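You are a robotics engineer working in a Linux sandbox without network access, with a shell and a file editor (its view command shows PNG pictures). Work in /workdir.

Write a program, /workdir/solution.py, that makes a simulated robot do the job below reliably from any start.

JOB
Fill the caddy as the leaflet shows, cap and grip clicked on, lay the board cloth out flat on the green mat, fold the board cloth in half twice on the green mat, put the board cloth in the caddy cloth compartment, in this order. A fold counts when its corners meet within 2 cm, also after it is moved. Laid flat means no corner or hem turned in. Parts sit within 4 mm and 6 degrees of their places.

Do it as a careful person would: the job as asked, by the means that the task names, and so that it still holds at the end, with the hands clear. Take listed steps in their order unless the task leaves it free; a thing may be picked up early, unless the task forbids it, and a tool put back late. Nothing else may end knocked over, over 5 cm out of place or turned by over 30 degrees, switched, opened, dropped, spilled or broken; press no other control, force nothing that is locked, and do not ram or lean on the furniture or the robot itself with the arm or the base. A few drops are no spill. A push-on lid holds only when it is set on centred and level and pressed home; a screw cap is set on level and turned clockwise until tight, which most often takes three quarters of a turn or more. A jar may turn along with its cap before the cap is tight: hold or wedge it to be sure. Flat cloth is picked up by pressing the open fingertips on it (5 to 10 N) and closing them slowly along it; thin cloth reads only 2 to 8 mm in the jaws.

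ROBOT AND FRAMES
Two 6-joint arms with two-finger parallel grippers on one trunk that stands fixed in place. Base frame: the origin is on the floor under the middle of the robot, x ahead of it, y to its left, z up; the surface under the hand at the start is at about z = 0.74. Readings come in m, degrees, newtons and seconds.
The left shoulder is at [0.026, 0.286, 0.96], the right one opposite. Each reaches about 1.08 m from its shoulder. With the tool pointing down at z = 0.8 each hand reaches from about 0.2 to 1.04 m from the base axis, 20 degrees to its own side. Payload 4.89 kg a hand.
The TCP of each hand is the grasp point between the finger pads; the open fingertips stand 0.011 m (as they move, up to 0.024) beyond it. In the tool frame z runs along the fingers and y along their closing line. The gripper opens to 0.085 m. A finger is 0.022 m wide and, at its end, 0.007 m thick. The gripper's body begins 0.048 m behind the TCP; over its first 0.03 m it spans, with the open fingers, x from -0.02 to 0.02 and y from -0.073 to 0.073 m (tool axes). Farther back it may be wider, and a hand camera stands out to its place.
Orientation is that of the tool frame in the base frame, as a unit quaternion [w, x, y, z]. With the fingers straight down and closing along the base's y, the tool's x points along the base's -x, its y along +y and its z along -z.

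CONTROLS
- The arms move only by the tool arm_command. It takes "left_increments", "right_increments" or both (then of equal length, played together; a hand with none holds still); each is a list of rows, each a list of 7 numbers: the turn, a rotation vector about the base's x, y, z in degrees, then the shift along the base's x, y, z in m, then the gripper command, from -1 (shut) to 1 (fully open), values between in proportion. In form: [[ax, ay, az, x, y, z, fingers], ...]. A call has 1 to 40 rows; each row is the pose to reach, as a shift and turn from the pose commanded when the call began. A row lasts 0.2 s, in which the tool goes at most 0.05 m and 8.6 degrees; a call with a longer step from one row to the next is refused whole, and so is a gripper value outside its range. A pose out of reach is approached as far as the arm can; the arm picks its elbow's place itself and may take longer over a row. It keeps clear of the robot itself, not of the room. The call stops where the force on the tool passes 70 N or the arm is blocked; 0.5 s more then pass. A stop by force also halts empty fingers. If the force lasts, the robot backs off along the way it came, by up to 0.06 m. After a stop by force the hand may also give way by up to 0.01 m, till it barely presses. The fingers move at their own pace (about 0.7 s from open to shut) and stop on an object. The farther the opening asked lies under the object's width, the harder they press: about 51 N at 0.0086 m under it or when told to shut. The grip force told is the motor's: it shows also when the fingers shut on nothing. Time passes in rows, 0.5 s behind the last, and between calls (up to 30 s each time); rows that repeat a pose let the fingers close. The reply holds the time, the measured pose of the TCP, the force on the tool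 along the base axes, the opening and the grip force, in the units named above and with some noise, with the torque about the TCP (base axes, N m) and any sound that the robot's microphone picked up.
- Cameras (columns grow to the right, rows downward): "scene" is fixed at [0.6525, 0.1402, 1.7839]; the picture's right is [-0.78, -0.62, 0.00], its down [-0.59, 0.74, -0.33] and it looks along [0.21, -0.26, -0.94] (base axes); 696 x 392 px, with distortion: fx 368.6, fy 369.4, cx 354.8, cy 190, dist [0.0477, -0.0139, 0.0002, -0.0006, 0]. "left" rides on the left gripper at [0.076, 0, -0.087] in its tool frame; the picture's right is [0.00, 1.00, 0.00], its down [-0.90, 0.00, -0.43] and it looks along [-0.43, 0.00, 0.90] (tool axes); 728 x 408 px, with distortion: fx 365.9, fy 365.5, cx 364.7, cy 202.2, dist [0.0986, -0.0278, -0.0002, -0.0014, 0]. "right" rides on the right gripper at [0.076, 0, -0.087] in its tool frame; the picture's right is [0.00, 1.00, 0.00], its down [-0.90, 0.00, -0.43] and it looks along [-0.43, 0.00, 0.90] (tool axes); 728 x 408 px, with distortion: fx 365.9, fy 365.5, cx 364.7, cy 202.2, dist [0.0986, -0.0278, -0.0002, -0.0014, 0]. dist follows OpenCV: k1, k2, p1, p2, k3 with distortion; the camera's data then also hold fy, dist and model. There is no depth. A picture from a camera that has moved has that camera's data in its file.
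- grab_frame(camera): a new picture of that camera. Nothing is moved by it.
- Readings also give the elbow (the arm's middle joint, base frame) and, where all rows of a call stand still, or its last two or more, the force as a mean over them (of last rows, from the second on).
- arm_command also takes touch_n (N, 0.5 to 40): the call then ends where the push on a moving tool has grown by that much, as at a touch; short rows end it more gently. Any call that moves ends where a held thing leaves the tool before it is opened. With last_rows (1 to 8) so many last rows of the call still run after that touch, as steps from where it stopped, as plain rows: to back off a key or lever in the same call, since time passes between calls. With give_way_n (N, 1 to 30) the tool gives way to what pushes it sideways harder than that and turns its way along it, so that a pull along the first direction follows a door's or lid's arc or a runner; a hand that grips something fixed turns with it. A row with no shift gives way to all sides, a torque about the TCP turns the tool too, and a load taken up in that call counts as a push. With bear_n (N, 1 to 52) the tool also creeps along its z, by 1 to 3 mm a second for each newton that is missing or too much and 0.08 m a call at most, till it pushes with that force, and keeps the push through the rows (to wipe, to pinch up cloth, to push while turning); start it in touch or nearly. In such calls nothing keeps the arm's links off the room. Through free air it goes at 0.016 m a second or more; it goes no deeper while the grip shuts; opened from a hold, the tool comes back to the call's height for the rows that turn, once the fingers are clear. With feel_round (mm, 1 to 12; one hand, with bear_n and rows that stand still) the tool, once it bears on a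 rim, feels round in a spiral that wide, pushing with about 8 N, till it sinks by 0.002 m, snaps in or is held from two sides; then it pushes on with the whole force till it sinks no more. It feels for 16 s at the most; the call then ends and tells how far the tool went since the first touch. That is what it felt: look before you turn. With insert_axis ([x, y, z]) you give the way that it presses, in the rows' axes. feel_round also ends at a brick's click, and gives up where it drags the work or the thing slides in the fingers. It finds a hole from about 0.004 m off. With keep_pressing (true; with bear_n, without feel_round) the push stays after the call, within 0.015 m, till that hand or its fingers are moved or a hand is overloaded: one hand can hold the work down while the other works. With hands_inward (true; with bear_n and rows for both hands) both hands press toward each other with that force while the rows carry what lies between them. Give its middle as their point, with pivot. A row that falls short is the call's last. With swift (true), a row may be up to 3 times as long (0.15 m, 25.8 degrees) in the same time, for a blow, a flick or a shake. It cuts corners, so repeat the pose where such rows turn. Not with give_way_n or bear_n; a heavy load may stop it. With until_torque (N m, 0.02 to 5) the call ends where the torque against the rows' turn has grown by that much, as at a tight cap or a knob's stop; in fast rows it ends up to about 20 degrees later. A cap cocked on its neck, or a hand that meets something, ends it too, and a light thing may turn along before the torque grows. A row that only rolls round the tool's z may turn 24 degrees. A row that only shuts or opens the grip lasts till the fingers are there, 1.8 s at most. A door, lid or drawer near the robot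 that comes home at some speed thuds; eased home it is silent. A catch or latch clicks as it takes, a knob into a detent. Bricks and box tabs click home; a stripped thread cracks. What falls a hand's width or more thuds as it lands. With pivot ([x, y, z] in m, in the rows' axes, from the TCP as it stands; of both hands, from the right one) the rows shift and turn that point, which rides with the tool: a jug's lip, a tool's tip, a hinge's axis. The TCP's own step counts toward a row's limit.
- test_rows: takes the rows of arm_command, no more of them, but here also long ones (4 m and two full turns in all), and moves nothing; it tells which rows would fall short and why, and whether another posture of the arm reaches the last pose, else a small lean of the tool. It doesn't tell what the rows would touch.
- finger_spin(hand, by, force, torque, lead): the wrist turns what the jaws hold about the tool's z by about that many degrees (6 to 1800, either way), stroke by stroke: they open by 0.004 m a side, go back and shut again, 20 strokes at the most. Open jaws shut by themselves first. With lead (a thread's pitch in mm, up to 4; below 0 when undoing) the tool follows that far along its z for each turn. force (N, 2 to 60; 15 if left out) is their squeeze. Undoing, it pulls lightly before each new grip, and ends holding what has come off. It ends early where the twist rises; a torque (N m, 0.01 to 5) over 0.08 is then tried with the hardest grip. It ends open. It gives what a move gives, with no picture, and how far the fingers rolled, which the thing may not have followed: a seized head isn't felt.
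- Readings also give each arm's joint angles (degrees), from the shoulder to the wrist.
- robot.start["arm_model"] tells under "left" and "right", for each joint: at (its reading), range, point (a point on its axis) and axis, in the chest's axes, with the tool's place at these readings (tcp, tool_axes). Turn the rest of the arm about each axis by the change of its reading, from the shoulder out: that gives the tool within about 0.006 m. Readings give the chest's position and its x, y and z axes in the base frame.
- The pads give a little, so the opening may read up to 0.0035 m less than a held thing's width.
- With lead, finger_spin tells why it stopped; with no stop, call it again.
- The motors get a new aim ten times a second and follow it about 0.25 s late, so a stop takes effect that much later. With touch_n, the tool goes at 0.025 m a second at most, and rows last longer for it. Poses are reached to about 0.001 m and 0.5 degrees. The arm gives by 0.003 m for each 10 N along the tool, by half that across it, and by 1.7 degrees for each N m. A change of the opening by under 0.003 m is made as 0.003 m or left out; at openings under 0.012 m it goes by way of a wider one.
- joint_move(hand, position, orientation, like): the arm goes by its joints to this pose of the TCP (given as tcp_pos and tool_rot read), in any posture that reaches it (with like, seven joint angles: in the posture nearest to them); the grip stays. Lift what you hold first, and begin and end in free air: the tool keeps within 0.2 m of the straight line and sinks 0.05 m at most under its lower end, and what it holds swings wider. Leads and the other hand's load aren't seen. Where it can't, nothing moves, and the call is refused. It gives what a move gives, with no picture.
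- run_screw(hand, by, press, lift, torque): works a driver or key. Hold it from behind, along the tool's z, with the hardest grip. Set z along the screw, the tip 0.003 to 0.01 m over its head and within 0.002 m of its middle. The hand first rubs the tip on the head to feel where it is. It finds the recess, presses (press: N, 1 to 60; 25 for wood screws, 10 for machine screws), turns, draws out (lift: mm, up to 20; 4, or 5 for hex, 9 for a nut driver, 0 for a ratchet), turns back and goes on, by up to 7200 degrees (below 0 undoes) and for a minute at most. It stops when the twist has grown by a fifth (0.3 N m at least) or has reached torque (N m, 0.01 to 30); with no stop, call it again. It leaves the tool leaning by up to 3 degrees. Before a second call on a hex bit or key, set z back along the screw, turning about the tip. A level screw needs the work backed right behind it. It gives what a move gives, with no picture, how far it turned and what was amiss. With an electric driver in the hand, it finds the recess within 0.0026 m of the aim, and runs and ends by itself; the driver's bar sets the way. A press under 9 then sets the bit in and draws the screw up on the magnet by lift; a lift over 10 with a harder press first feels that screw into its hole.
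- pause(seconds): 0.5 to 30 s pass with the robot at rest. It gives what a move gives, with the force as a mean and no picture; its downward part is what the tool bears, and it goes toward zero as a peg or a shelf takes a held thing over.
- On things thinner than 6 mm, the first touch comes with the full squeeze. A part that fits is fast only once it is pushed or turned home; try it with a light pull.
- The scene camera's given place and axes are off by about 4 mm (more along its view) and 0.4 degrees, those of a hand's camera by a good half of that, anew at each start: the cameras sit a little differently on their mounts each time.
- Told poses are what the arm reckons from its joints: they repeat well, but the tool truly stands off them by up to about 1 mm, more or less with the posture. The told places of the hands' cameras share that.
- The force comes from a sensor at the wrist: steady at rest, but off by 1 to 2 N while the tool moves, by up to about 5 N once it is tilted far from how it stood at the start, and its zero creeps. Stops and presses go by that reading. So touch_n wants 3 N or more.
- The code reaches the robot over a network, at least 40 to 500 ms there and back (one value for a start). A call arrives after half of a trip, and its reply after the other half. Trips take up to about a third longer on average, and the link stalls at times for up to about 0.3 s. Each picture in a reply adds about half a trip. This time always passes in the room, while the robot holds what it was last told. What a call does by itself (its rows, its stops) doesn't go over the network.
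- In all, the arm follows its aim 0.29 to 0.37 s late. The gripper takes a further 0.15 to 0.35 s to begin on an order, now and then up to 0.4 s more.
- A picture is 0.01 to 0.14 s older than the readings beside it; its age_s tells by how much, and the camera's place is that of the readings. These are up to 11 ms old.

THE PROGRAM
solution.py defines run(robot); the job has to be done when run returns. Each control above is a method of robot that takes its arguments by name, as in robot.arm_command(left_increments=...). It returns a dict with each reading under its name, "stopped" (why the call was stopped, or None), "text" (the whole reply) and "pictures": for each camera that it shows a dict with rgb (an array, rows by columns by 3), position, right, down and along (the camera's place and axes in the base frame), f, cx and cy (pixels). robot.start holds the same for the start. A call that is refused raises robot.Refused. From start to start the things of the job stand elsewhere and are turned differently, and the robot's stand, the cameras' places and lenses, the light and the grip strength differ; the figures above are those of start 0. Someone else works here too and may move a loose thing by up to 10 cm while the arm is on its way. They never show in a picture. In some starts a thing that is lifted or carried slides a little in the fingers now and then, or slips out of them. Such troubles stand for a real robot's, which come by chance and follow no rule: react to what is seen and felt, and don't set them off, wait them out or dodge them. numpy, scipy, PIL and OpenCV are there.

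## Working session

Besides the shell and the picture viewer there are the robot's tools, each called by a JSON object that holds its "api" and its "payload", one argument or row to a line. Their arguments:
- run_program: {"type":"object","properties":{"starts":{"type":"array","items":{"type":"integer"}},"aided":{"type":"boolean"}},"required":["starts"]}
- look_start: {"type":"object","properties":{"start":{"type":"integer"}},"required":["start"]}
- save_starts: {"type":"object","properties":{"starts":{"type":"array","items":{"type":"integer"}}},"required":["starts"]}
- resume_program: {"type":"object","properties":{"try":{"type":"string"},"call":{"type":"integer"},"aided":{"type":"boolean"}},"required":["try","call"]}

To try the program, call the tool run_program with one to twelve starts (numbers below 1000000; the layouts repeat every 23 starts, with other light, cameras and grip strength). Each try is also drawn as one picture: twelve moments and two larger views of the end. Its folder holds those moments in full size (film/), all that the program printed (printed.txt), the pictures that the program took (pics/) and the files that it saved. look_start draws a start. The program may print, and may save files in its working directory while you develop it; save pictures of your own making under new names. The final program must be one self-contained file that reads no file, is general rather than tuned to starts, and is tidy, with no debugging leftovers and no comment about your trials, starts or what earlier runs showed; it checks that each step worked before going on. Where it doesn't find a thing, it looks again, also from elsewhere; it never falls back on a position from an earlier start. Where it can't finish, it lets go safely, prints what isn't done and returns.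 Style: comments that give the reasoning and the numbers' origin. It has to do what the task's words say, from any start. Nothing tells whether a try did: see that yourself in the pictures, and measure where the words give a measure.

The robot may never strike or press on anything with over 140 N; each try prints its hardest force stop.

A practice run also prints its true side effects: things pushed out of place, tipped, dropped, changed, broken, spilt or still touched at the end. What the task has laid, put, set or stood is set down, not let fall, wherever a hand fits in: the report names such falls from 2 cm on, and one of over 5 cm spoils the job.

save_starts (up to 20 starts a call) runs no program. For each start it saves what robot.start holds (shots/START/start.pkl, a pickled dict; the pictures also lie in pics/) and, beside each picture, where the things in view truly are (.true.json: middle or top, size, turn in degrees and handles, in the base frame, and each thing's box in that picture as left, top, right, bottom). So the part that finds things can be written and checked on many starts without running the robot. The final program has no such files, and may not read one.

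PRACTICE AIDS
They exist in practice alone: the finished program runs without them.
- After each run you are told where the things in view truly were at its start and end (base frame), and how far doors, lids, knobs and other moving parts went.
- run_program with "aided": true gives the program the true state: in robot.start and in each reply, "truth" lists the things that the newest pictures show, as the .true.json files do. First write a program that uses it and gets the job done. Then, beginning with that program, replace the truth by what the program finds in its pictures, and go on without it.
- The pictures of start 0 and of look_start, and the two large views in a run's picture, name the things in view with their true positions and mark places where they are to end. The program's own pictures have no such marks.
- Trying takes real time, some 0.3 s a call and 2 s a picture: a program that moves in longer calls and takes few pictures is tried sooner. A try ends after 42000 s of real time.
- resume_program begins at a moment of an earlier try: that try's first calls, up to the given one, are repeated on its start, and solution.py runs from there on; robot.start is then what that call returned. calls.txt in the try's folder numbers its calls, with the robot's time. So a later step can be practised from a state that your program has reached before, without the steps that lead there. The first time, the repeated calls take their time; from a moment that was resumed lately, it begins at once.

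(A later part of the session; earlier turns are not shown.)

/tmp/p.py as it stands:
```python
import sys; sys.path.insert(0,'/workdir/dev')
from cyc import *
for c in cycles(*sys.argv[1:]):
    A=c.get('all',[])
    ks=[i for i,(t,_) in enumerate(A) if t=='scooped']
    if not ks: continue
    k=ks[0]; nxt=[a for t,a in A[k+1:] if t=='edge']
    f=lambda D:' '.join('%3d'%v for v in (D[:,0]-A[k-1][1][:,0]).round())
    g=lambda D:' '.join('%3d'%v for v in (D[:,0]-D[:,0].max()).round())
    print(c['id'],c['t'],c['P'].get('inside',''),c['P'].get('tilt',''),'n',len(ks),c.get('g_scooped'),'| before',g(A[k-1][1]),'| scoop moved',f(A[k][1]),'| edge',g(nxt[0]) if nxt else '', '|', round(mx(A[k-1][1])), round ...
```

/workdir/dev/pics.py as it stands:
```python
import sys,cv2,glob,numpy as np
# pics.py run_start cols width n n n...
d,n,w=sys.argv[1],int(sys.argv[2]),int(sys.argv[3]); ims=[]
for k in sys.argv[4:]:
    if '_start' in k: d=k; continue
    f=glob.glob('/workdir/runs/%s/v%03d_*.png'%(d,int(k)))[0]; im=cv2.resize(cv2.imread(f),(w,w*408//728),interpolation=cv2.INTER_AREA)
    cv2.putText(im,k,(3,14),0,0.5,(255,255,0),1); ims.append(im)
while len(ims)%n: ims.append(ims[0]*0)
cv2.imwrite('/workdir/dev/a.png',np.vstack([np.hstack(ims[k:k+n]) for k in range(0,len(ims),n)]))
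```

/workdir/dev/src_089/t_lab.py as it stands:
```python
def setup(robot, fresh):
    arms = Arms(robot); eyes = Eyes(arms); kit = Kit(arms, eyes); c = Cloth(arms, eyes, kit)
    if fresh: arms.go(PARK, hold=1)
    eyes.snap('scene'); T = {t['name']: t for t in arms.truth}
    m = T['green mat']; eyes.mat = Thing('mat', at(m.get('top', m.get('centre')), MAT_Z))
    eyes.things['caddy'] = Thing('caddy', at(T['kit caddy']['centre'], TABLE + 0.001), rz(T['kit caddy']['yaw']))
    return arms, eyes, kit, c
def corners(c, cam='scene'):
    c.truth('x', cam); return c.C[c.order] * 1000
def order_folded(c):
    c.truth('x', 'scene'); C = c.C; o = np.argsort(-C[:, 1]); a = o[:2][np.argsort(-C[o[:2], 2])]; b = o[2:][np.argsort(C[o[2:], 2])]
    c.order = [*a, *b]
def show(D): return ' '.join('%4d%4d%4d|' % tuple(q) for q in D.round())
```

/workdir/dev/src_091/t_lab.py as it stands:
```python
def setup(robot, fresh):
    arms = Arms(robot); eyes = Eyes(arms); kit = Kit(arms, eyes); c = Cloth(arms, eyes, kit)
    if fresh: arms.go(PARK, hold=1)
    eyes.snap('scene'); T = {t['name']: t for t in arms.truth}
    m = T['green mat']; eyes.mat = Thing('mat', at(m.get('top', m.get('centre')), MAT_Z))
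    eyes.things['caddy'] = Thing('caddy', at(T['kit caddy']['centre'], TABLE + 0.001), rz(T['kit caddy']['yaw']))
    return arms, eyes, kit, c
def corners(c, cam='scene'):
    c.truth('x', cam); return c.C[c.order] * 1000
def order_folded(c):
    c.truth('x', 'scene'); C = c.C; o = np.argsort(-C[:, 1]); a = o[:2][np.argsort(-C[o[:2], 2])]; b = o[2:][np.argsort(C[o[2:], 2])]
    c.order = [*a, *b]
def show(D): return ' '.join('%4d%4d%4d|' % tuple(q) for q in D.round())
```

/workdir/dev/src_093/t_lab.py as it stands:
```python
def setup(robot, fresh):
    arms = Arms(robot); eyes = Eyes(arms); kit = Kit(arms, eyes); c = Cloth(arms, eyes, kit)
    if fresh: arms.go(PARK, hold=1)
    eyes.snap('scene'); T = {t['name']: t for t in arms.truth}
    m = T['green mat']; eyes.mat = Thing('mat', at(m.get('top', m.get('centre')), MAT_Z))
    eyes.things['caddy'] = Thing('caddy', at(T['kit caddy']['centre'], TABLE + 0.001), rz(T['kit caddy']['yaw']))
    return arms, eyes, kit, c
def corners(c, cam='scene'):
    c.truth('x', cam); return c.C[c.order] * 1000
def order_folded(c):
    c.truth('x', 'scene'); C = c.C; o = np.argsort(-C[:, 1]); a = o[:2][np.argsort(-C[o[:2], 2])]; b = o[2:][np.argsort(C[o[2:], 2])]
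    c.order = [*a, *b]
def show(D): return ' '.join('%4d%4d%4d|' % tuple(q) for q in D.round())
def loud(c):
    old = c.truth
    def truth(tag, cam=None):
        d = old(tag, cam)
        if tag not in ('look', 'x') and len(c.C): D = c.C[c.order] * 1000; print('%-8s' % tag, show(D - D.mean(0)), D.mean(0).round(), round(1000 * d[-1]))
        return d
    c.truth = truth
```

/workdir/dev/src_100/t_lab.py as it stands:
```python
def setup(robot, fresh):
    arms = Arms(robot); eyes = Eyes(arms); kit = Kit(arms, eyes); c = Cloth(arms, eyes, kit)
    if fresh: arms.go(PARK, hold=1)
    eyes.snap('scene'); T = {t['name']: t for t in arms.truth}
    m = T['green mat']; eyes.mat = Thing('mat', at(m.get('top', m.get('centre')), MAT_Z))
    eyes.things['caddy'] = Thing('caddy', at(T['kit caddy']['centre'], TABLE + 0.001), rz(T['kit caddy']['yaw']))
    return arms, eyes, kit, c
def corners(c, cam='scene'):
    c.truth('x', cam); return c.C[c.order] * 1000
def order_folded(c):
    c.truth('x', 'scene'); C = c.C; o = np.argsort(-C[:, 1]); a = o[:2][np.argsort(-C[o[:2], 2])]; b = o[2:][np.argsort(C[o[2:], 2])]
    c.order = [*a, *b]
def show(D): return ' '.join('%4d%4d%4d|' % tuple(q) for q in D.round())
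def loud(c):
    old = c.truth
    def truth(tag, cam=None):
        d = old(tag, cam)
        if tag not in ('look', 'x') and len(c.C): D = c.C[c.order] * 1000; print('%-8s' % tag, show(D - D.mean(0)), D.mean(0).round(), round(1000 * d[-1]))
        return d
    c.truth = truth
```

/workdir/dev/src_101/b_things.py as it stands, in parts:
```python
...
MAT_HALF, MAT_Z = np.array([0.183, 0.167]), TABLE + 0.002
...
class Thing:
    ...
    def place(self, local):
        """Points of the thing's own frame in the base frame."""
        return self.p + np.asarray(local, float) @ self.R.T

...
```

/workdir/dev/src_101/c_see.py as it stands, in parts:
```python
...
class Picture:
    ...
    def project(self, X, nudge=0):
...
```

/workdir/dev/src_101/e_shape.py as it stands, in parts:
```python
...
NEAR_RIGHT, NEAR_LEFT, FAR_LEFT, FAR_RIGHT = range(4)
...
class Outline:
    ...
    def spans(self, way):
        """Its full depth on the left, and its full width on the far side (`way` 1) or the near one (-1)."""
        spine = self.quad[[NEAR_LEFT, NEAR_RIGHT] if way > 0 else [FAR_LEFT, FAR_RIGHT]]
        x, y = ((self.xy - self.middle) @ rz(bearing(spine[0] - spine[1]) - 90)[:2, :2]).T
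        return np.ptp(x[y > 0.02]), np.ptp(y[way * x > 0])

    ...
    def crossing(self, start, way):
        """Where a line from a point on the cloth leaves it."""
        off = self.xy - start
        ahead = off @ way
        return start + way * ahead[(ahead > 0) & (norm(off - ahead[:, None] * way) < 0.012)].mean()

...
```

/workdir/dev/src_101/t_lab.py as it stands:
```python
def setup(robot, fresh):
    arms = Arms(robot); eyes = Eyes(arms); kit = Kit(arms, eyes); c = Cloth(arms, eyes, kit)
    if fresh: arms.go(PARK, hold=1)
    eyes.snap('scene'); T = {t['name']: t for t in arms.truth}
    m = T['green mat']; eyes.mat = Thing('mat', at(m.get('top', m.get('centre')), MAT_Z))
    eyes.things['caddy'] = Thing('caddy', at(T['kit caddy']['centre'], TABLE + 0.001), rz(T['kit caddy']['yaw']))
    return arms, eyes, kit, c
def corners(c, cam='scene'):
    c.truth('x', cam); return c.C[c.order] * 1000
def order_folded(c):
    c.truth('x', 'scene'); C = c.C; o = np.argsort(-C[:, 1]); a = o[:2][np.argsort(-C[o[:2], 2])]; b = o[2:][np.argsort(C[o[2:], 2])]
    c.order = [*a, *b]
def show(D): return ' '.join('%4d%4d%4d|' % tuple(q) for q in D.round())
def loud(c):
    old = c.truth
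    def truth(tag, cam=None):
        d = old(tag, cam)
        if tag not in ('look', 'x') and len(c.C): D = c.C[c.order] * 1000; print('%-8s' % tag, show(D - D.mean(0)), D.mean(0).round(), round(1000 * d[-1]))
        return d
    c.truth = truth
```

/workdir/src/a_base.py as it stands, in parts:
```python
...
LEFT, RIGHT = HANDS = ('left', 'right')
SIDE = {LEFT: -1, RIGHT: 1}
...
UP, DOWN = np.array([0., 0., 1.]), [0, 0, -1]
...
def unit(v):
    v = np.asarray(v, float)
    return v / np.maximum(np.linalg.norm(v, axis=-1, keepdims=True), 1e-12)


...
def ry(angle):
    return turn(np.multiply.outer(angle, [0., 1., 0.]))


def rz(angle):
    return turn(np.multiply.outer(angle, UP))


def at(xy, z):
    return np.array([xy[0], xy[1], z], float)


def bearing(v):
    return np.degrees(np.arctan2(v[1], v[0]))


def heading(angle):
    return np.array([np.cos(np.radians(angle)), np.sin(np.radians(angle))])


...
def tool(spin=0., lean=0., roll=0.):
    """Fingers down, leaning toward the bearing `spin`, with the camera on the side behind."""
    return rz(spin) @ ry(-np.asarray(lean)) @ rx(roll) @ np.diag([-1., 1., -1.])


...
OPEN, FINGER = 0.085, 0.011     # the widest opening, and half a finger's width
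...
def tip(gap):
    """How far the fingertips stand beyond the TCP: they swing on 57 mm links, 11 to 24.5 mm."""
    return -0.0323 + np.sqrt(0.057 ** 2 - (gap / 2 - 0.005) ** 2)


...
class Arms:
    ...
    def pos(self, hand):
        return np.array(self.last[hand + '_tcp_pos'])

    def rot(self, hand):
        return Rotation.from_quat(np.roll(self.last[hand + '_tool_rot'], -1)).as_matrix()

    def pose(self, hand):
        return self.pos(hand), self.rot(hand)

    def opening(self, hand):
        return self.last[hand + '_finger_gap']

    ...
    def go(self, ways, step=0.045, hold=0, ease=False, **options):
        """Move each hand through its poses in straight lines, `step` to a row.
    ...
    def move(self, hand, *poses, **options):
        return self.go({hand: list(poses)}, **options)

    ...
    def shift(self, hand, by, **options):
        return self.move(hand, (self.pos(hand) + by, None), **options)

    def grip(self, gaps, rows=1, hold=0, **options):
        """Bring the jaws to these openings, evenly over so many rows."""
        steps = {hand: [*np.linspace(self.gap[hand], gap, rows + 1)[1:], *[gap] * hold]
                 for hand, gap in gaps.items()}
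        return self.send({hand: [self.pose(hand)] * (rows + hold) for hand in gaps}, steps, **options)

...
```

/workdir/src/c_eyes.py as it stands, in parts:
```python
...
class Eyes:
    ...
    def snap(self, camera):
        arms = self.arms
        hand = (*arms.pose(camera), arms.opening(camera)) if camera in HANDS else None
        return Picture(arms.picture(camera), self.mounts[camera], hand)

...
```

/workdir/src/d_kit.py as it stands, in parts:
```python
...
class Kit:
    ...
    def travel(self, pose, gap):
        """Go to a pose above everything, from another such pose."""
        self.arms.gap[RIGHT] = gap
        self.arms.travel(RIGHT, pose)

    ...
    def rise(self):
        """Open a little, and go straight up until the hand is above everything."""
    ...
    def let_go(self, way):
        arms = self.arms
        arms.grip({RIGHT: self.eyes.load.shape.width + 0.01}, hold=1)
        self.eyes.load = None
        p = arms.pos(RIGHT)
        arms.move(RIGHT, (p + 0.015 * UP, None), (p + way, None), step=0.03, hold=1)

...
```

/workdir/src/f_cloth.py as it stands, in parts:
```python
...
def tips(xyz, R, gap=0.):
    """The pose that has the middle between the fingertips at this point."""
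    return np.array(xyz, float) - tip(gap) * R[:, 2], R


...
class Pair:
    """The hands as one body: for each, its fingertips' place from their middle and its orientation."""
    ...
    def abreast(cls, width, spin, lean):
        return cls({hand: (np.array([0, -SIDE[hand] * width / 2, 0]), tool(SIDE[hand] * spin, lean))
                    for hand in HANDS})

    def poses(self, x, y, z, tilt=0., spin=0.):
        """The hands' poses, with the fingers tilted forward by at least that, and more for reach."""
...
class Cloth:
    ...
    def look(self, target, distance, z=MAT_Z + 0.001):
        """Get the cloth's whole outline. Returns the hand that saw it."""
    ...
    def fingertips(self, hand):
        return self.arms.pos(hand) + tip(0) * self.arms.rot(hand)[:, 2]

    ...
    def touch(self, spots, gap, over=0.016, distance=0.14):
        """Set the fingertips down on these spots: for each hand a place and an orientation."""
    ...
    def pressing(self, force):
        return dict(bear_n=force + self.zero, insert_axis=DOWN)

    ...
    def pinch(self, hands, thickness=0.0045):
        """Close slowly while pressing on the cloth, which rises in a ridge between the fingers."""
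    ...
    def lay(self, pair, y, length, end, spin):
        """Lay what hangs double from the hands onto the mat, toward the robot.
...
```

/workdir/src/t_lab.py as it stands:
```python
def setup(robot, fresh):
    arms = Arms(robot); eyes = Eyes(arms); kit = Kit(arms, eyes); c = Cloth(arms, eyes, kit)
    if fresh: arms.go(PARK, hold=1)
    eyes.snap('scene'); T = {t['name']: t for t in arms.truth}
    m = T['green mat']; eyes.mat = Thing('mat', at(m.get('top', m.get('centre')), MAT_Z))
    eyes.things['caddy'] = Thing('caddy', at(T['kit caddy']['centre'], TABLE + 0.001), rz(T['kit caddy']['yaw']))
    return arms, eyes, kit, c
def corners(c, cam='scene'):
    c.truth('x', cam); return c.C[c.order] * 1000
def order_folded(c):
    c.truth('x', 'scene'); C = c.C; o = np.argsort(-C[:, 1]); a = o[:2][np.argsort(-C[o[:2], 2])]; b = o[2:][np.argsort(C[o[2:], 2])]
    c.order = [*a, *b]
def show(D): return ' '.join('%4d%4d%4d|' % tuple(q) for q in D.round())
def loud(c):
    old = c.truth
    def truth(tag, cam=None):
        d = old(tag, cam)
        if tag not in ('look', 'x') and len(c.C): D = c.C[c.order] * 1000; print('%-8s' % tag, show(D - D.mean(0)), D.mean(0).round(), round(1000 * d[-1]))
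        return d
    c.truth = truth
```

```bash
cd /workdir; cat > src/t_x.py <<'E'
LAB = True
def run(robot):
    arms, eyes, kit, c = setup(robot, False); c.order = [1, 0, 3, 2]; loud(c)
    eyes.mounts[LEFT] = np.array([0.0027,0.0015,0.0095,-0.179,-0.0528,-0.1461])
    hand = c.look([0.77, 0.03], 0.3, MAT_Z + 0.004); c.truth('start')
    for lean, inside, gap, force in [(15, 0.005, 0.034, 0), (0, 0.0, 0.034, 0), (25, 0.008, 0.034, 0)]:
        quad = c.seen.quad; spin = bearing(quad[NEAR_LEFT] - quad[NEAR_RIGHT]) - 90; out = heading(spin)
        spine = c.seen.crossing(quad.mean(0), -out); R = tool(spin, lean); print('spine', spine, spin, c.seen.spans(1))
        c.touch({hand: (spine + (inside + FINGER * heading(lean)[0]) * out, R)}, gap, over=0.025)
        try: c.pinch([hand], 0.009)
        except Spoilt: pass
        print('opening', arms.opening(hand)); c.truth('pinch', hand)
        p = arms.pos(hand)
        arms.move(hand, (p + 0.004 * UP, R), (p + [-0.04, 0, 0.004], R), step=0.012, hold=1); c.truth('pulled', hand)
        arms.grip({hand: gap + 0.006}, rows=5, hold=1, **c.pressing(4))
        c.rise(hand)
        hand = c.look(c.seen.middle - [0.04, 0], 0.3, MAT_Z + 0.004); c.truth('after')
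    print('ok', arms.last['time'])
E
dev/b.sh t_lab.py t_x.py
```

```text
2429 ../solution.py
```

{"api": "resume_program", "payload": {
  "try": "089_start81",
  "call": 369,
  "aided": true
}}

```text
start 81: the program ran to its end; ended at 846 s after 34 calls; force stops 0; side effects: none; picture: runs/106_start81/film.png
truly, at the start (base frame, m): kit caddy middle [0.853, -0.157, 0.76], turned 156.0 degrees; kit pen middle [0.945, -0.478, 0.812], turned -90.0 degrees; kit pen middle [0.945, -0.386, 0.812], turned -90.0 degrees; kit pen middle [0.945, -0.524, 0.812], turned -90.0 degrees; kit pen middle [0.945, -0.432, 0.812], turned -90.0 degrees; cleaner bottle middle [1.102, -0.404, 0.798], turned 13.0 degrees; eraser pad middle [0.718, -0.5, 0.751], turned -18.0 degrees; spray cap middle [0.838, -0.606, 0.755], turned 59.0 degrees; eraser grip middle [0.686, -0.398, 0.751], turned -14.0 degrees; board cloth middle [0.832, 0.259, 0.759], its own corners [[0.74, 0.218, 0.743], [0.835, 0.244, 0.741], [0.939, 0.362, 0.741], [0.846, 0.171, 0.755]], 21% lying open; green mat top [0.835, 0.058, 0.742], turned -90.0 degrees; caddy cloth compartment top [0.874, -0.11, 0.746], turned 156.0 degrees
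truly, at the end (base frame, m): kit caddy middle [0.755, -0.301, 0.758], turned -91.0 degrees; kit pen middle [0.89, -0.221, 0.812], turned 35.0 degrees; kit pen middle [0.89, -0.257, 0.812], turned 40.0 degrees; kit pen middle [0.889, -0.293, 0.812], turned 26.0 degrees; kit pen middle [0.888, -0.33, 0.812], turned 20.0 degrees; cleaner bottle middle [0.857, -0.377, 0.803], turned 136.0 degrees; eraser pad middle [0.837, -0.269, 0.782], turned 89.0 degrees; spray cap middle [0.857, -0.377, 0.851], turned -163.0 degrees; eraser grip middle [0.837, -0.269, 0.797], turned 89.0 degrees; board cloth middle [0.693, 0.025, 0.746], its own corners [[0.78, 0.079, 0.743], [0.771, 0.079, 0.743], [0.749, 0.096, 0.747], [0.779, 0.08, 0.749]], 27% lying open; green mat top [0.835, 0.058, 0.742], turned -90.0 degrees; caddy cloth compartment top [0.703, -0.301, 0.744], turned -91.0 degrees
start      -6  -2  -3|    3   0  -2|    5   2   2|   -1   0   3| [846. 100. 746.] 13
spine [0.7011 0.0244] 2.855741288218425 (np.float64(0.15399255564948328), np.float64(0.15124114106576503))
opening 0.0051
pinch       0  -4  -3|    9  -2  -2|    9   0   3|  -19   6   1| [840. 102. 746.] 30
pulled      0  -2  -2|    9  -4  -2|   11   0   4|  -20   6   2| [811.  88. 746.] 32
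after      -1  -4  -3|    9  -4  -3|   10  -2   3|  -18   8   2| [811.  88. 746.] 30
spine [0.6586 0.0317] -3.693017661315963 (np.float64(0.15795244534010505), np.float64(0.15159837732287873))
opening 0.0021
pinch       2  -4  -2|   12  -4  -2|   10  -1   4|  -24  10   2| [808.  89. 746.] 38
pulled      2  -4  -3|   12  -5  -3|   12  -2   3|  -26  11   2| [772.  83. 746.] 41
after       1  -4  -3|   10  -5  -3|   10  -3   3|  -21  12   2| [773.  83. 746.] 36
spine [0.621  0.0345] -7.789723985179464 (np.float64(0.15432334862040348), np.float64(0.15359823164575792))
opening 0.0048
pinch       2  -4  -2|   11  -5  -2|   10  -3   4|  -23  13   2| [770.  83. 746.] 39
pulled      1  -4  -2|   10  -4  -2|    9  -4   4|  -21  12   2| [770.  84. 746.] 36
after       1  -4  -2|   10  -4  -2|    9  -4   4|  -21  12   2| [770.  84. 746.] 36
ok 845.5
```

```bash
cd /workdir; python3 dev/pics.py 106_start81 3 480 2 3 5 6 8 9
```

```text
(no output)
```

View /workdir/dev/a.png

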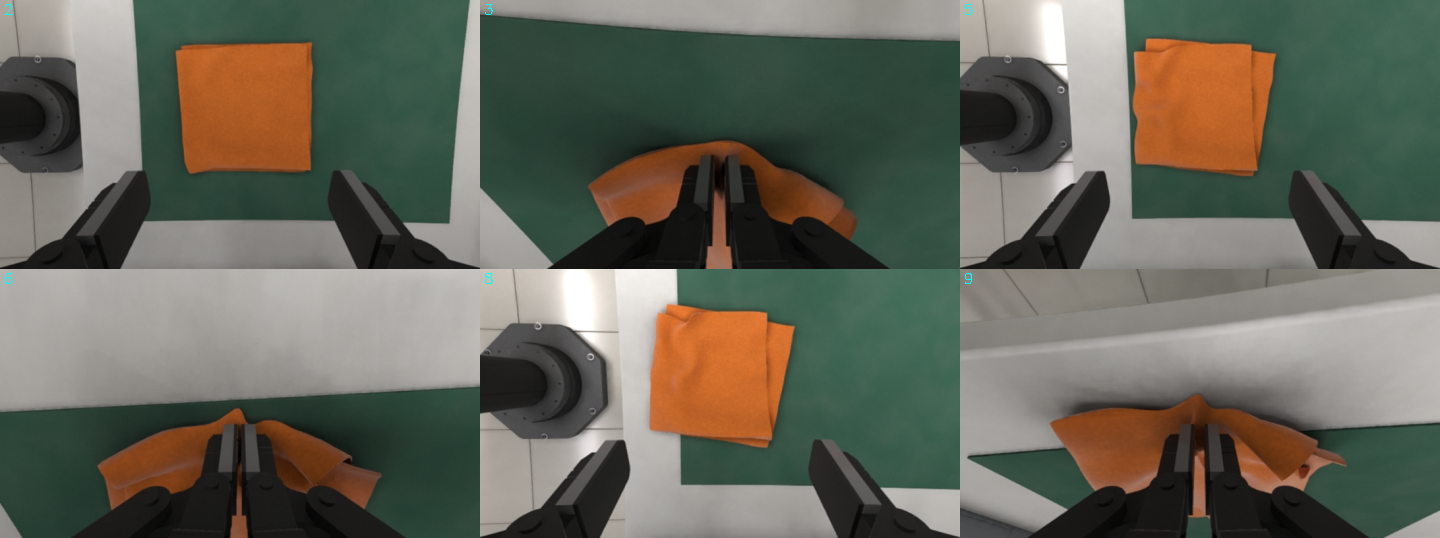

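```bash
cd /workdir; cat > src/t_x.py <<'E'
LAB = True
def run(robot):
    arms, eyes, kit, c = setup(robot, False); c.order = [1, 0, 3, 2]; loud(c)
    eyes.mounts[LEFT] = np.array([0.0027,0.0015,0.0095,-0.179,-0.0528,-0.1461])
    c.look([0.77, 0.03], 0.3, MAT_Z + 0.004); c.truth('start'); ims = []
    for inside, tilts, force in [(0.022, (7, 7, 7, 7, 7), 3), (0.022, (7, 7, -5, -20, -20), 3)]:
        quad = c.seen.quad; spin = bearing(quad[NEAR_LEFT] - quad[NEAR_RIGHT]) - 90; out = heading(spin); ahead = at(out, 0)
        spine = c.seen.crossing(quad.mean(0) + [0, 0.02], -out); print('spine', spine, spin, c.seen.spans(1))
        def peek(tag):
            P = eyes.snap(LEFT); c.truth(tag); u, v = P.project(at(spine + 0.015 * out, 0.75)).astype(int)
            ims.append(cv2.resize(np.pad(P.data['rgb'], ((99, 99), (99, 99), (0, 0)))[v + 59:v + 159, u + 34:u + 164, ::-1], None, fx=2, fy=2, interpolation=cv2.INTER_CUBIC))
        arms.travel(LEFT, (at(spine + [0.01, 0.13], 0.9), tool(-90, 35)), (at(spine + [0.01, 0.085], 0.785), tool(-90, 38)))
        gap = inside + 0.01; Rof = lambda tilt: rz(spin) @ ry(-tilt) @ tool(90, 0)
        c.touch({RIGHT: (spine + (inside - gap / 2) * out, Rof(tilts[0]))}, gap, over=0.02); print('zero', c.zero)
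        arms.move(RIGHT, arms.pose(RIGHT), hold=3, **c.pressing(force)); peek('touch')
        def far(tilt, g): return tip(g) * Rof(tilt)[:, 2] + g / 2 * (rz(spin) @ ry(-tilt))[:, 0]
        F = arms.pos(RIGHT) + far(tilts[0], gap); print('F', F, arms.force(RIGHT))
        for g, tilt in zip((0.02, 0.015, 0.012, 0), tilts[1:]):
            arms.gap[RIGHT] = g
            arms.move(RIGHT, (F - far(tilt, max(g, 0.005)), Rof(tilt)), step=0.003, hold=3); peek('g%d' % (1000 * g)); print(arms.opening(RIGHT), arms.force(RIGHT))
        p = arms.pos(RIGHT)
        arms.move(RIGHT, (p + 0.004 * UP, None), (p + [-0.012, 0, 0.004], None), step=0.012, hold=1); peek('pulled')
        arms.grip({RIGHT: 0.04}, rows=5, hold=1)
        c.rise(*HANDS)
        c.look(c.seen.middle - [0.012, 0], 0.3, MAT_Z + 0.004); c.truth('after')
    cv2.imwrite('side.png', np.vstack([np.hstack(ims[k:k + 6]) for k in range(0, len(ims), 6)]))
E
dev/b.sh t_lab.py t_x.py
```

```text
2437 ../solution.py
```

{"api": "resume_program", "payload": {
  "try": "089_start81",
  "call": 369,
  "aided": true
}}

```text
start 81: the program ran to its end; ended at 842 s after 44 calls; force stops 0; side effects: none; picture: runs/107_start81/film.png
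truly, at the start (base frame, m): kit caddy middle [0.853, -0.157, 0.76], turned 156.0 degrees; kit pen middle [0.945, -0.478, 0.812], turned -90.0 degrees; kit pen middle [0.945, -0.386, 0.812], turned -90.0 degrees; kit pen middle [0.945, -0.524, 0.812], turned -90.0 degrees; kit pen middle [0.945, -0.432, 0.812], turned -90.0 degrees; cleaner bottle middle [1.102, -0.404, 0.798], turned 13.0 degrees; eraser pad middle [0.718, -0.5, 0.751], turned -18.0 degrees; spray cap middle [0.838, -0.606, 0.755], turned 59.0 degrees; eraser grip middle [0.686, -0.398, 0.751], turned -14.0 degrees; board cloth middle [0.832, 0.259, 0.759], its own corners [[0.74, 0.218, 0.743], [0.835, 0.244, 0.741], [0.939, 0.362, 0.741], [0.846, 0.171, 0.755]], 21% lying open; green mat top [0.835, 0.058, 0.742], turned -90.0 degrees; caddy cloth compartment top [0.874, -0.11, 0.746], turned 156.0 degrees
truly, at the end (base frame, m): kit caddy middle [0.755, -0.301, 0.758], turned -91.0 degrees; kit pen middle [0.89, -0.221, 0.812], turned 35.0 degrees; kit pen middle [0.89, -0.257, 0.812], turned 40.0 degrees; kit pen middle [0.889, -0.293, 0.812], turned 26.0 degrees; kit pen middle [0.888, -0.33, 0.812], turned 20.0 degrees; cleaner bottle middle [0.857, -0.377, 0.803], turned 136.0 degrees; eraser pad middle [0.837, -0.269, 0.782], turned 89.0 degrees; spray cap middle [0.857, -0.377, 0.851], turned -163.0 degrees; eraser grip middle [0.837, -0.269, 0.797], turned 89.0 degrees; board cloth middle [0.779, 0.033, 0.746], its own corners [[0.855, 0.098, 0.743], [0.841, 0.099, 0.743], [0.822, 0.12, 0.743], [0.858, 0.1, 0.748]], 28% lying open; green mat top [0.835, 0.058, 0.742], turned -90.0 degrees; caddy cloth compartment top [0.703, -0.301, 0.744], turned -91.0 degrees; leaflet middle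 [1.179, -0.097, 0.873], turned -95.0 degrees
start      -6  -2  -3|    3   0  -2|    5   2   2|   -1   0   3| [846. 100. 746.] 13
spine [0.6998 0.0445] 2.853411393976458 (np.float64(0.15397680923781593), np.float64(0.15112137485937405))
zero 0.58
touch      -6  -2  -3|    3   0  -2|    5   2   2|   -2   0   3| [846. 100. 746.] 13
F [0.7216 0.0454 0.746 ] [-1.33 -0.29  3.15]
g20        -4  -2  -3|    4  -1  -2|    5   2   3|   -6   2   3| [845. 101. 746.] 12
0.0201 [-1.85  0.45  1.64]
g15        -5  -2  -3|    4  -1  -2|    5   2   2|   -5   2   3| [846. 101. 746.] 12
0.0123 [-1.77  0.23  1.27]
g12        -5  -2  -3|    4  -1  -2|    6   2   2|   -4   2   3| [846. 101. 746.] 13
0.0123 [-1.12  0.28  0.19]
g0         -5  -2  -3|    4  -2  -2|    6   2   2|   -4   2   3| [846. 102. 746.] 13
0.0003 [-1.16  0.13  1.75]
pulled     -3  -3  -3|    6  -2  -2|    7   1   3|  -10   5   2| [844. 102. 746.] 18
after      -4  -3  -3|    6  -2  -2|    8   1   3|  -10   5   2| [844. 102. 746.] 17
spine [0.7013 0.0447] 3.589364645185597 (np.float64(0.15620722313579552), np.float64(0.15530016898698262))
zero 0.77
touch      -4  -3  -3|    6  -2  -2|    8   1   3|  -10   5   2| [844. 102. 746.] 17
F [0.7235 0.0462 0.7461] [-0.98  0.39  3.85]
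g20        -2  -4  -3|    7  -3  -2|    9   0   3|  -13   6   2| [843. 103. 746.] 23
0.0204 [-2.85  0.29  3.06]
g15        -3  -4  -3|    6  -2  -2|    8   0   3|  -12   6   2| [844. 102. 746.] 21
0.0123 [-1.72  0.6   0.8 ]
g12        -3  -4  -3|    6  -2  -2|    8   0   3|  -12   6   2| [844. 102. 746.] 21
0.0123 [-1.66 -0.54  1.95]
g0         -3  -4  -3|    7  -3  -2|    9  -1   3|  -13   8   1| [844. 103. 746.] 24
0.0021 [-4.36 -0.3   4.27]
pulled      1  -6  -2|   11  -6  -2|   13  -3   4|  -24  15  -1| [840. 105. 745.] 41
after      -3  -5  -1|   11  -6  -1|   14  -4   4|  -22  16  -1| [844. 104. 744.] 41
```

View /workdir/runs/107_start81/side.png

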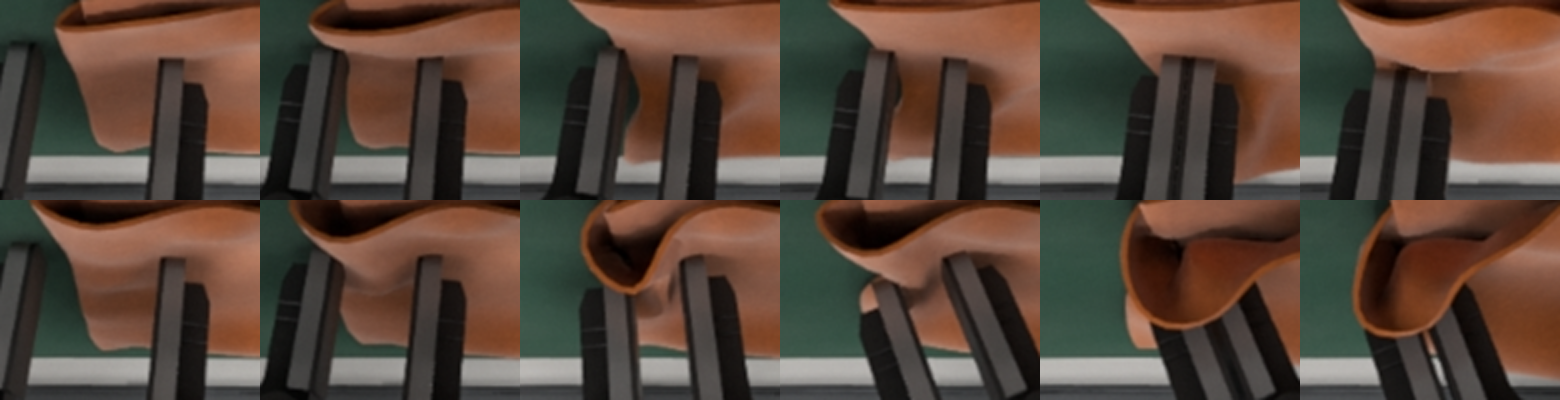

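```bash
cd /workdir; grep -n "TRUE turned" -B3 -A3 runs/101_start158/log.txt | head -9 | cut -c1-200; grep "^mat" runs/101_start158/log.txt; t=$(grep -B1 "TRUE turned" runs/101_start158/log.txt | head -1 | awk '{printf "%.1f",$3}'); grep -A1 " $t s" runs/101_start158/calls.txt
cat > src/t_x.py <<'E'
LAB = True
def run(robot):
    arms, eyes, kit, c = setup(robot, False); arms.gap = {LEFT: 0, RIGHT: 0}; c.order = [0, 1, 2, 3]; loud(c)
    ends = {hand: c.fingertips(hand) for hand in HANDS}
    middle, back = (ends[LEFT] + ends[RIGHT]) / 2, (ry(-45) @ rz(90)).T
    pair = Pair({hand: (back @ (ends[hand] - middle), back @ arms.rot(hand)) for hand in HANDS}); y = middle[1]
    print(ends)
    c.lay(pair, y, 0.135, 0.715, 90)
    arms.shift(RIGHT, [0, 0.018, 0], step=0.004, hold=2); c.truth('arched', LEFT); print(arms.force(RIGHT), arms.force(LEFT))
    c.let_go(0.025, {hand: 0.04 * unit([-1, 0, 1]) for hand in HANDS})
    hand = c.look([0.77, y], 0.3, MAT_Z + 0.004); c.truth('after')
    R = ry(-60) @ tool(SIDE[hand] * 90)
    arms.travel(hand, tips([0.64, y, 0.88], R), tips([0.65, y, 0.77], R)); eyes.snap(hand)
E
dev/b.sh t_lab.py t_x.py
```

```text
290-  pic v074_left 557.4000
291-TRUE pinched 557 [[0.842, -0.023, 0.746], [0.837, 0.237, 0.745], [0.842, 0.241, 0.743], [0.843, -0.023, 0.743]] open 0.4500 top 0.7640 pairs [3, 7, 260, 260, 264, 264]
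292-  pic v075_scene 568.9000
293:TRUE turned 569 [[0.997, 0.111, 0.782], [0.968, 0.103, 0.773], [0.976, 0.109, 0.769], [0.978, 0.104, 0.77]] open 0.0800 top 0.9180 pairs [5, 10, 11, 24, 25, 31]
294-  pic v076_scene 575.0000
295-TRUE laid 575 [[0.843, 0.114, 0.748], [0.841, 0.11, 0.743], [0.849, 0.113, 0.745], [0.85, 0.111, 0.747]] open 0.2600 top 0.7710 pairs [3, 7, 7, 8, 9, 10]
296-  pic v077_left 587.5000
--
420-  pic v113_left 1078.8000
mat [0.8354 0.1066 0.742 ] -0.1060 0.9978 [ 0.0012 -0.0007  0.0049 -0.0438  0.0898 -0.2509]
289 568.9 s arm_command
290 569.0 s grab_frame
2424 ../solution.py
```

{"api": "resume_program", "payload": {
  "try": "101_start158",
  "call": 290,
  "aided": true
}}

```text
start 158: the program ran to its end; ended at 596 s after 14 calls; force stops 0; side effects: none; picture: runs/108_start158/film.png
truly, at the start (base frame, m): kit caddy middle [0.876, -0.032, 0.76], turned -152.0 degrees; kit pen middle [0.945, -0.428, 0.812], turned -90.0 degrees; kit pen middle [0.945, -0.336, 0.812], turned -90.0 degrees; kit pen middle [0.945, -0.474, 0.812], turned -90.0 degrees; kit pen middle [0.945, -0.382, 0.812], turned -90.0 degrees; cleaner bottle middle [1.022, -0.536, 0.798], turned -98.0 degrees; eraser pad middle [0.681, -0.345, 0.751], turned 91.0 degrees; spray cap middle [0.875, -0.475, 0.755], turned 24.0 degrees; eraser grip middle [0.797, -0.384, 0.751], turned 154.0 degrees; board cloth middle [0.835, 0.378, 0.76], its own corners [[0.767, 0.287, 0.741], [0.861, 0.357, 0.741], [0.846, 0.514, 0.741], [0.879, 0.317, 0.75]], 21% lying open; green mat top [0.835, 0.108, 0.742], turned -90.0 degrees; caddy cloth compartment top [0.852, 0.015, 0.747], turned -152.0 degrees
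truly, at the end (base frame, m): kit caddy middle [0.754, -0.293, 0.758], turned -90.0 degrees; kit pen middle [0.887, -0.21, 0.812], turned 23.0 degrees; kit pen middle [0.888, -0.246, 0.812], turned 42.0 degrees; kit pen middle [0.888, -0.282, 0.812], turned -1.0 degrees; kit pen middle [0.889, -0.318, 0.812], turned -7.0 degrees; cleaner bottle middle [0.859, -0.366, 0.803], turned -7.0 degrees; eraser pad middle [0.836, -0.258, 0.782], turned 90.0 degrees; spray cap middle [0.859, -0.366, 0.851], turned 108.0 degrees; eraser grip middle [0.836, -0.258, 0.797], turned -90.0 degrees; board cloth middle [0.778, 0.041, 0.746], its own corners [[0.843, 0.115, 0.748], [0.84, 0.111, 0.743], [0.849, 0.113, 0.745], [0.85, 0.111, 0.747]], 26% lying open; green mat top [0.835, 0.108, 0.742], turned -90.0 degrees; caddy cloth compartment top [0.702, -0.294, 0.744], turned -90.0 degrees
{'left': array([0.9692, 0.0896, 0.9078]), 'right': array([ 0.97  , -0.0152,  0.9063])}
turned     18   4   8|  -12  -3   0|   -4   3  -4|   -2  -3  -4| [982. 106. 774.] 31
laid       -3   2   3|   -5  -2  -3|    3   0  -1|    4  -2   1| [845. 112. 746.] 10
arched     -2   2   2|   -5  -2  -3|    3   0  -1|    4  -2   1| [845. 112. 746.] 10
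[-0.16 -0.87  0.31] [0.01 0.01 1.53]
after      -2   2   2|   -6  -2  -3|    4   0  -1|    4  -2   1| [846. 112. 746.] 11
```

```bash
cd /workdir; ls runs/108*/v*.png; python3 dev/pics.py 108_start158 2 728 5 6
```

```text
runs/108_start158/v001_scene.png
runs/108_start158/v002_scene.png
runs/108_start158/v003_scene.png
runs/108_start158/v004_left.png
runs/108_start158/v005_left.png
runs/108_start158/v006_left.png
```

View /workdir/dev/a.png

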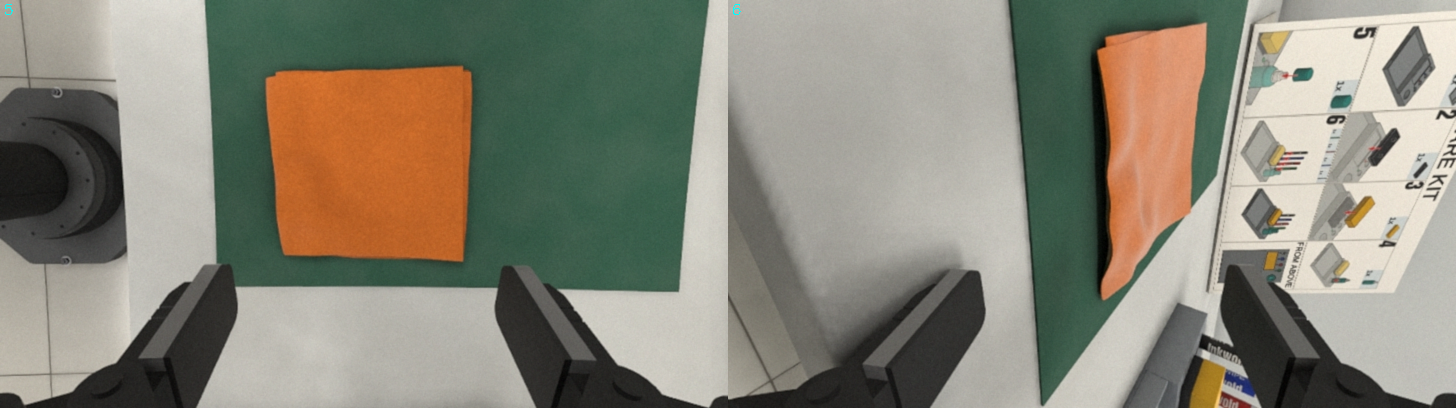

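```bash
cd /workdir; cat >> src/t_lab.py <<'E'
def hanging(robot):
    arms, eyes, kit, c = setup(robot, False); arms.gap = {LEFT: 0, RIGHT: 0}; c.order = [1, 2, 3, 0]; loud(c)
    eyes.mounts[LEFT] = np.array([0.0012, -0.0007, 0.0049, -0.0438, 0.0898, -0.2509])
    kit.see_caddy = kit.park_caddy = lambda: None
    ends = {hand: c.fingertips(hand) for hand in HANDS}
    middle, back = (ends[LEFT] + ends[RIGHT]) / 2, (ry(-45) @ rz(90)).T
    return arms, eyes, kit, c, Pair({hand: (back @ (ends[hand] - middle), back @ arms.rot(hand)) for hand in HANDS}), middle[1]
E
cat > src/t_x.py <<'E'
LAB = True
def run(robot):
    arms, eyes, kit, c, pair, y = hanging(robot)
    c.lay(pair, y, 0.135, 0.715, 90)
    arms.go(pair.poses(0.712, y, 0.751, 45, 90), hold=1)
    arms.shift(RIGHT, [0.005, 0.03, 0], step=0.004, hold=2); c.truth('arched', LEFT); print(arms.force(RIGHT), arms.force(LEFT))
    c.let_go(0.025, {hand: 0.04 * unit([-1, 0, 1]) for hand in HANDS})
    hand = c.look([0.77, y], 0.3, MAT_Z + 0.004); c.truth('after')
    for width in (0.1,):
        quad = c.seen.quad; m = quad[:2].mean(0); pair = Pair.abreast(width, 90, 10)
        arms.go(Pair.abreast(0.22, 90, 15).poses(*m, 0.93))
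        c.touch({h: (m + place[:2] - [0.016, 0], R) for h, (place, R) in pair.hands.items()}, 0)
        for k in range(3):
            arms.go({h: (arms.pos(h) + [0.014, 0, 0], None) for h in HANDS}, step=0.004, hold=1, **c.pressing(3)); c.truth('push', LEFT)
        c.rise(*HANDS); c.look([0.79, y], 0.3, MAT_Z + 0.004); c.truth('after')
    m = c.seen.quad[:2].mean(0)
    c.touch({LEFT: (m - [0.016, 0], ry(3) @ tool(-90))}, 0)
    for k in range(3):
        arms.shift(LEFT, [0.014, 0, 0], step=0.004, hold=1, **c.pressing(3)); c.truth('push', LEFT)
    c.rise(LEFT); c.look([0.79, y], 0.3, MAT_Z + 0.004); c.truth('after')
E
dev/b.sh t_lab.py t_x.py; python3 /tmp/p.py 085 086 091 | cut -c1-140
```

```text
2438 ../solution.py
085_50 848   n 1 [4.5, 3.5] | before  -4  -1   0  -5 | scoop moved   0   1   0  -4 | edge   0   0  -1 -11 | 16 20 33
085_51 931   n 1 [2.1, 7.6] | before  -4   0  -3  -5 | scoop moved   0   1   1 -14 | edge  -2   0  -2 -30 | 13 35 45
085_61 1136   n 1 [3.5] | before   0   0  -2  -4 | scoop moved   0   0   0   0 | edge   0  -1  -3  -7 | 29 18 44
086_71 826 0.02 10 n 1 [4.8] | before  -7  -9   0  -2 | scoop moved   0   1  -5  -4 | edge   0  -2 -12 -14 | 25 29 134
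086_72 558 0.026 4 n 1 [4.5] | before  -7   0  -4  -3 | scoop moved   0   1   2  -6 | edge  -4   0  -3 -21 | 8 25 29
086_72 1019 0.02 10 n 1 [4.5] | before  -3   0  -5  -7 | scoop moved   0   0   1   1 | edge  -1   0  -4  -6 | 22 21 21
086_74 692 0.02 0 n 1 [0.8] | before  -5  -7   0  -2 | scoop moved   0   0   0  -3 | edge  | 16  
086_74 1231 0.026 4 n 1 [5.1] | before -21   0   0  -3 | scoop moved   1   5   6  -3 | edge -23  -1   0 -17 | 35 35 45
086_76 552 0.026 0 n 1 [1.6] | before  -6   0  -4  -7 | scoop moved   0   0   0  -8 | edge  -8   0  -1 -32 | 14 47 
086_76 3184 0.02 0 n 1 [1.3] | before  -4   0  -2  -6 | scoop moved   0   0   0  -4 | edge  | 15  
086_77 557 0.02 4 n 1 [1.9] | before  -2   0  -1  -5 | scoop moved   1   0   2  -7 | edge  -4  -1   0 -17 | 28 33 28
086_77 1046 0.02 10 n 1 [1.9] | before  -9   0  -1  -7 | scoop moved   0   0   0 -16 | edge -10   0  -1 -25 | 10 27 54
086_78 1322 0.02 4 n 1 [4.4, 1.5] | before  -6  -3   0  -1 | scoop moved   0   3   5   2 | edge  -3  -4   0  -3 | 16 16 22
086_78 2632 0.026 0 n 1 [5.5, 0.0] | before -17  -4  -3   0 | scoop moved   0   1   4   2 | edge  | 31  
086_79 957 0.026 4 n 1 [6.5] | before  -6   0  -4  -2 | scoop moved   0   2   6   3 | edge  -3   0  -1  -3 | 19 18 18
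086_79 3023 0.02 10 n 1 [2.4] | before  -6  -3   0  -2 | scoop moved   0   0   0  -2 | edge  -5  -1   0  -7 | 23 21 16
086_80 546 0.026 4 n 1 [3.2] | before -10  -3  -3   0 | scoop moved   0   0   0  -1 | edge  -8  -1  -1   0 | 16 17 11
086_80 1190 0.026 4 n 1 [5.6] | before  -2   0  -3  -6 | scoop moved   0   1   1  -7 | edge  -1   0  -3 -18 | 17 27 33
086_80 1747 0.026 10 n 1 [6.8, 3.6] | before  -7  -4   0   0 | scoop moved   0   3   2  -2 | edge  -3  -2   0  -4 | 13 10 14
086_80 2416 0.026 0 n 1 [4.9] | before  -7   0  -1  -4 | scoop moved   0   1   1   0 | edge  -6   0  -1  -4 | 10 8 22
086_80 3048 0.02 4 n 1 [0.0, 0.0] | before  -2   0  -1  -4 | scoop moved   0   0  -2  -2 | edge  | 15  
086_81 524 0.02 0 n 1 [4.5, 2.1] | before  -3  -2  -2   0 | scoop moved   0   0   0  -1 | edge   0   0  -1   0 | 21 16 13
086_81 1318 0.02 10 n 1 [4.8, 2.7] | before -11  -6   0  -6 | scoop moved   0   0  -1  -3 | edge  -4  -3   0 -10 | 24 24 25
086_81 1824 0.026 0 n 1 [2.7] | before  -5  -1   0  -5 | scoop moved   0   1   0   1 | edge  -4   0   0  -4 | 22 21 17
086_81 2303 0.026 10 n 1 [6.3, 2.4] | before  -8  -3   0  -4 | scoop moved   0   2   5   3 | edge  -1  -1   0  -5 | 19 16 21
086_81 3130 0.02 10 n 1 [2.1] | before -16   0   0  -9 | scoop moved   0   1   1   0 | edge -16   0  -2 -17 | 18 18 22
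086_82 573 0.02 0 n 1 [3.9, 3.9] | before  -4   0   0   0 | scoop moved   0   1   2   1 | edge   0   0   0  -1 | 12 11 17
086_89 1137 0.026 10 n 1 [3.6] | before  -4  -1  -1   0 | scoop moved   0   1   3   2 | edge  -5   0  -3  -7 | 18 18 34
086_89 1891 0.026 4 n 1 [4.8, 0.0] | before  -5   0  -1  -2 | scoop moved   0   5   5   5 | edge  | 15  
091_100 631 0.026 10 n 1 [6.4, 4.4] | before -10   0   0  -4 | scoop moved   0   0   0  -1 | edge  | 13  23
091_101 703 0.026 10 n 1 [3.2, 4.3] | before  -7  -5 -10   0 | scoop moved   0   6   7   0 | edge  | 13  43
091_101 1524 0.032 4 n 1 [3.5, 2.7] | before -32  -2   0  -9 | scoop moved   0   3   4   3 | edge  | 34  48
091_102 944 0.026 10 n 1 [6.9, 5.0] | before  -7 -12   0  -7 | scoop moved   0  -1   2   0 | edge  | 36  36
091_102 1709 0.026 10 n 1 [2.3, 2.6] | before -48  -1   0 -18 | scoop moved   0   2   3  -4 | edge  | 60  126
091_104 1095 0.032 10 n 1 [6.5, 3.7] | before -10  -2   0  -4 | scoop moved   2   5   5   0 | edge  | 10  24
091_105 516 0.032 10 n 1 [5.6, 3.2] | before -41   0  -2 -18 | scoop moved   0   4   5   3 | edge  | 110  99
091_105 1685 0.032 10 n 1 [8.4, 3.6] | before  -9  -2   0 -14 | scoop moved   0   3   4   7 | edge  | 15  21
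091_90 539 0.032 10 n 1 [4.6, 4.9] | before -12  -3   0  -6 | scoop moved   0   0   1  -2 | edge  | 14  18
091_90 1078 0.032 10 n 1 [3.8, 2.1] | before -16  -7   0  -7 | scoop moved   5   7   7   2 | edge  | 19  27
091_94 701 0.032 10 n 1 [9.7, 3.7] | before  -8  -1   0  -5 | scoop moved   1   4   7   5 | edge  | 17  27
091_94 1202 0.032 4 n 1 [9.2, 6.9] | before -10  -2   0  -6 | scoop moved   1   3   3   1 | edge  | 10  30
091_95 926 0.032 10 n 1 [6.6, 5.9] | before -11  -1   0  -7 | scoop moved   0   3   3   5 | edge  | 13  16
091_97 1102 0.032 10 n 1 [3.2, 5.6] | before -35   0   0  -9 | scoop moved   1   1   2  -2 | edge  | 35  33
091_98 690 0.026 10 n 1 [5.1, 3.2] | before -16   0  -2  -5 | scoop moved   0   4   6   5 | edge  | 17  57
091_99 449 0.032 10 n 1 [4.3, 3.2] | before -12  -1   0  -5 | scoop moved   1   6   8   2 | edge  | 12  42
091_99 982 0.032 10 n 1 [9.6, 5.2] | before -11  -1   0  -5 | scoop moved   1   5   6   2 | edge  | 12  23
```

{"api": "resume_program", "payload": {
  "try": "101_start158",
  "call": 290,
  "aided": true
}}

```text
start 158: the program ran to its end; ended at 638 s after 38 calls; force stops 0; side effects: none; picture: runs/109_start158/film.png
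truly, at the start (base frame, m): kit caddy middle [0.876, -0.032, 0.76], turned -152.0 degrees; kit pen middle [0.945, -0.428, 0.812], turned -90.0 degrees; kit pen middle [0.945, -0.336, 0.812], turned -90.0 degrees; kit pen middle [0.945, -0.474, 0.812], turned -90.0 degrees; kit pen middle [0.945, -0.382, 0.812], turned -90.0 degrees; cleaner bottle middle [1.022, -0.536, 0.798], turned -98.0 degrees; eraser pad middle [0.681, -0.345, 0.751], turned 91.0 degrees; spray cap middle [0.875, -0.475, 0.755], turned 24.0 degrees; eraser grip middle [0.797, -0.384, 0.751], turned 154.0 degrees; board cloth middle [0.835, 0.378, 0.76], its own corners [[0.767, 0.287, 0.741], [0.861, 0.357, 0.741], [0.846, 0.514, 0.741], [0.879, 0.317, 0.75]], 21% lying open; green mat top [0.835, 0.108, 0.742], turned -90.0 degrees; caddy cloth compartment top [0.852, 0.015, 0.747], turned -152.0 degrees
truly, at the end (base frame, m): kit caddy middle [0.754, -0.293, 0.758], turned -90.0 degrees; kit pen middle [0.888, -0.246, 0.812], turned 42.0 degrees; kit pen middle [0.888, -0.282, 0.812], turned -1.0 degrees; kit pen middle [0.889, -0.318, 0.812], turned -7.0 degrees; cleaner bottle middle [0.859, -0.366, 0.803], turned -7.0 degrees; eraser pad middle [0.836, -0.258, 0.782], turned 90.0 degrees; spray cap middle [0.859, -0.366, 0.851], turned 108.0 degrees; eraser grip middle [0.836, -0.258, 0.797], turned -90.0 degrees; board cloth middle [0.779, 0.041, 0.748], its own corners [[0.845, 0.113, 0.749], [0.84, 0.11, 0.743], [0.849, 0.112, 0.745], [0.851, 0.109, 0.747]], 25% lying open; green mat top [0.835, 0.108, 0.742], turned -90.0 degrees; caddy cloth compartment top [0.702, -0.294, 0.744], turned -90.0 degrees; leaflet middle [1.178, -0.089, 0.873], turned -85.0 degrees
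turned    -12  -3   0|   -4   3  -4|   -2  -3  -4|   18   4   8| [982. 106. 774.] 31
laid       -4  -2  -3|    3   1  -1|    5  -1   1|   -3   3   3| [845. 112. 746.] 10
arched     -5  -2  -2|    3   1   0|    4  -2   1|   -2   2   2| [845. 112. 745.] 9
[-0.48 -0.97  0.69] [0.45 0.26 2.97]
after      -5  -2  -3|    3   2  -1|    5  -2   1|   -2   2   2| [845. 112. 746.] 11
push       -6  -1  -3|    2   2  -1|    4  -2   1|   -2   2   2| [846. 111. 746.] 11
push       -6  -1  -3|    2   1  -1|    4  -2   1|    0   2   3| [846. 111. 746.] 12
push       -7  -1  -3|    2   1  -1|    5  -2   1|    1   1   3| [847. 111. 746.] 13
after      -6  -1  -3|    3   1  -1|    5  -2   1|   -2   2   3| [846. 111. 746.] 12
push       -6  -1  -3|    2   1  -1|    6  -2   1|   -2   2   3| [846. 111. 746.] 13
push       -6  -1  -3|    2   1  -1|    6  -2   1|   -2   2   3| [846. 111. 746.] 13
push       -7  -1  -3|    3   1  -1|    5  -2   1|   -2   2   3| [847. 111. 746.] 13
after      -6  -1  -3|    3   1  -1|    5  -2   1|   -1   2   3| [846. 111. 746.] 12
```

```bash
cd /workdir; python3 dev/pics.py 109_start158 3 480 4 5 8 9 12 13
```

```text
(no output)
```

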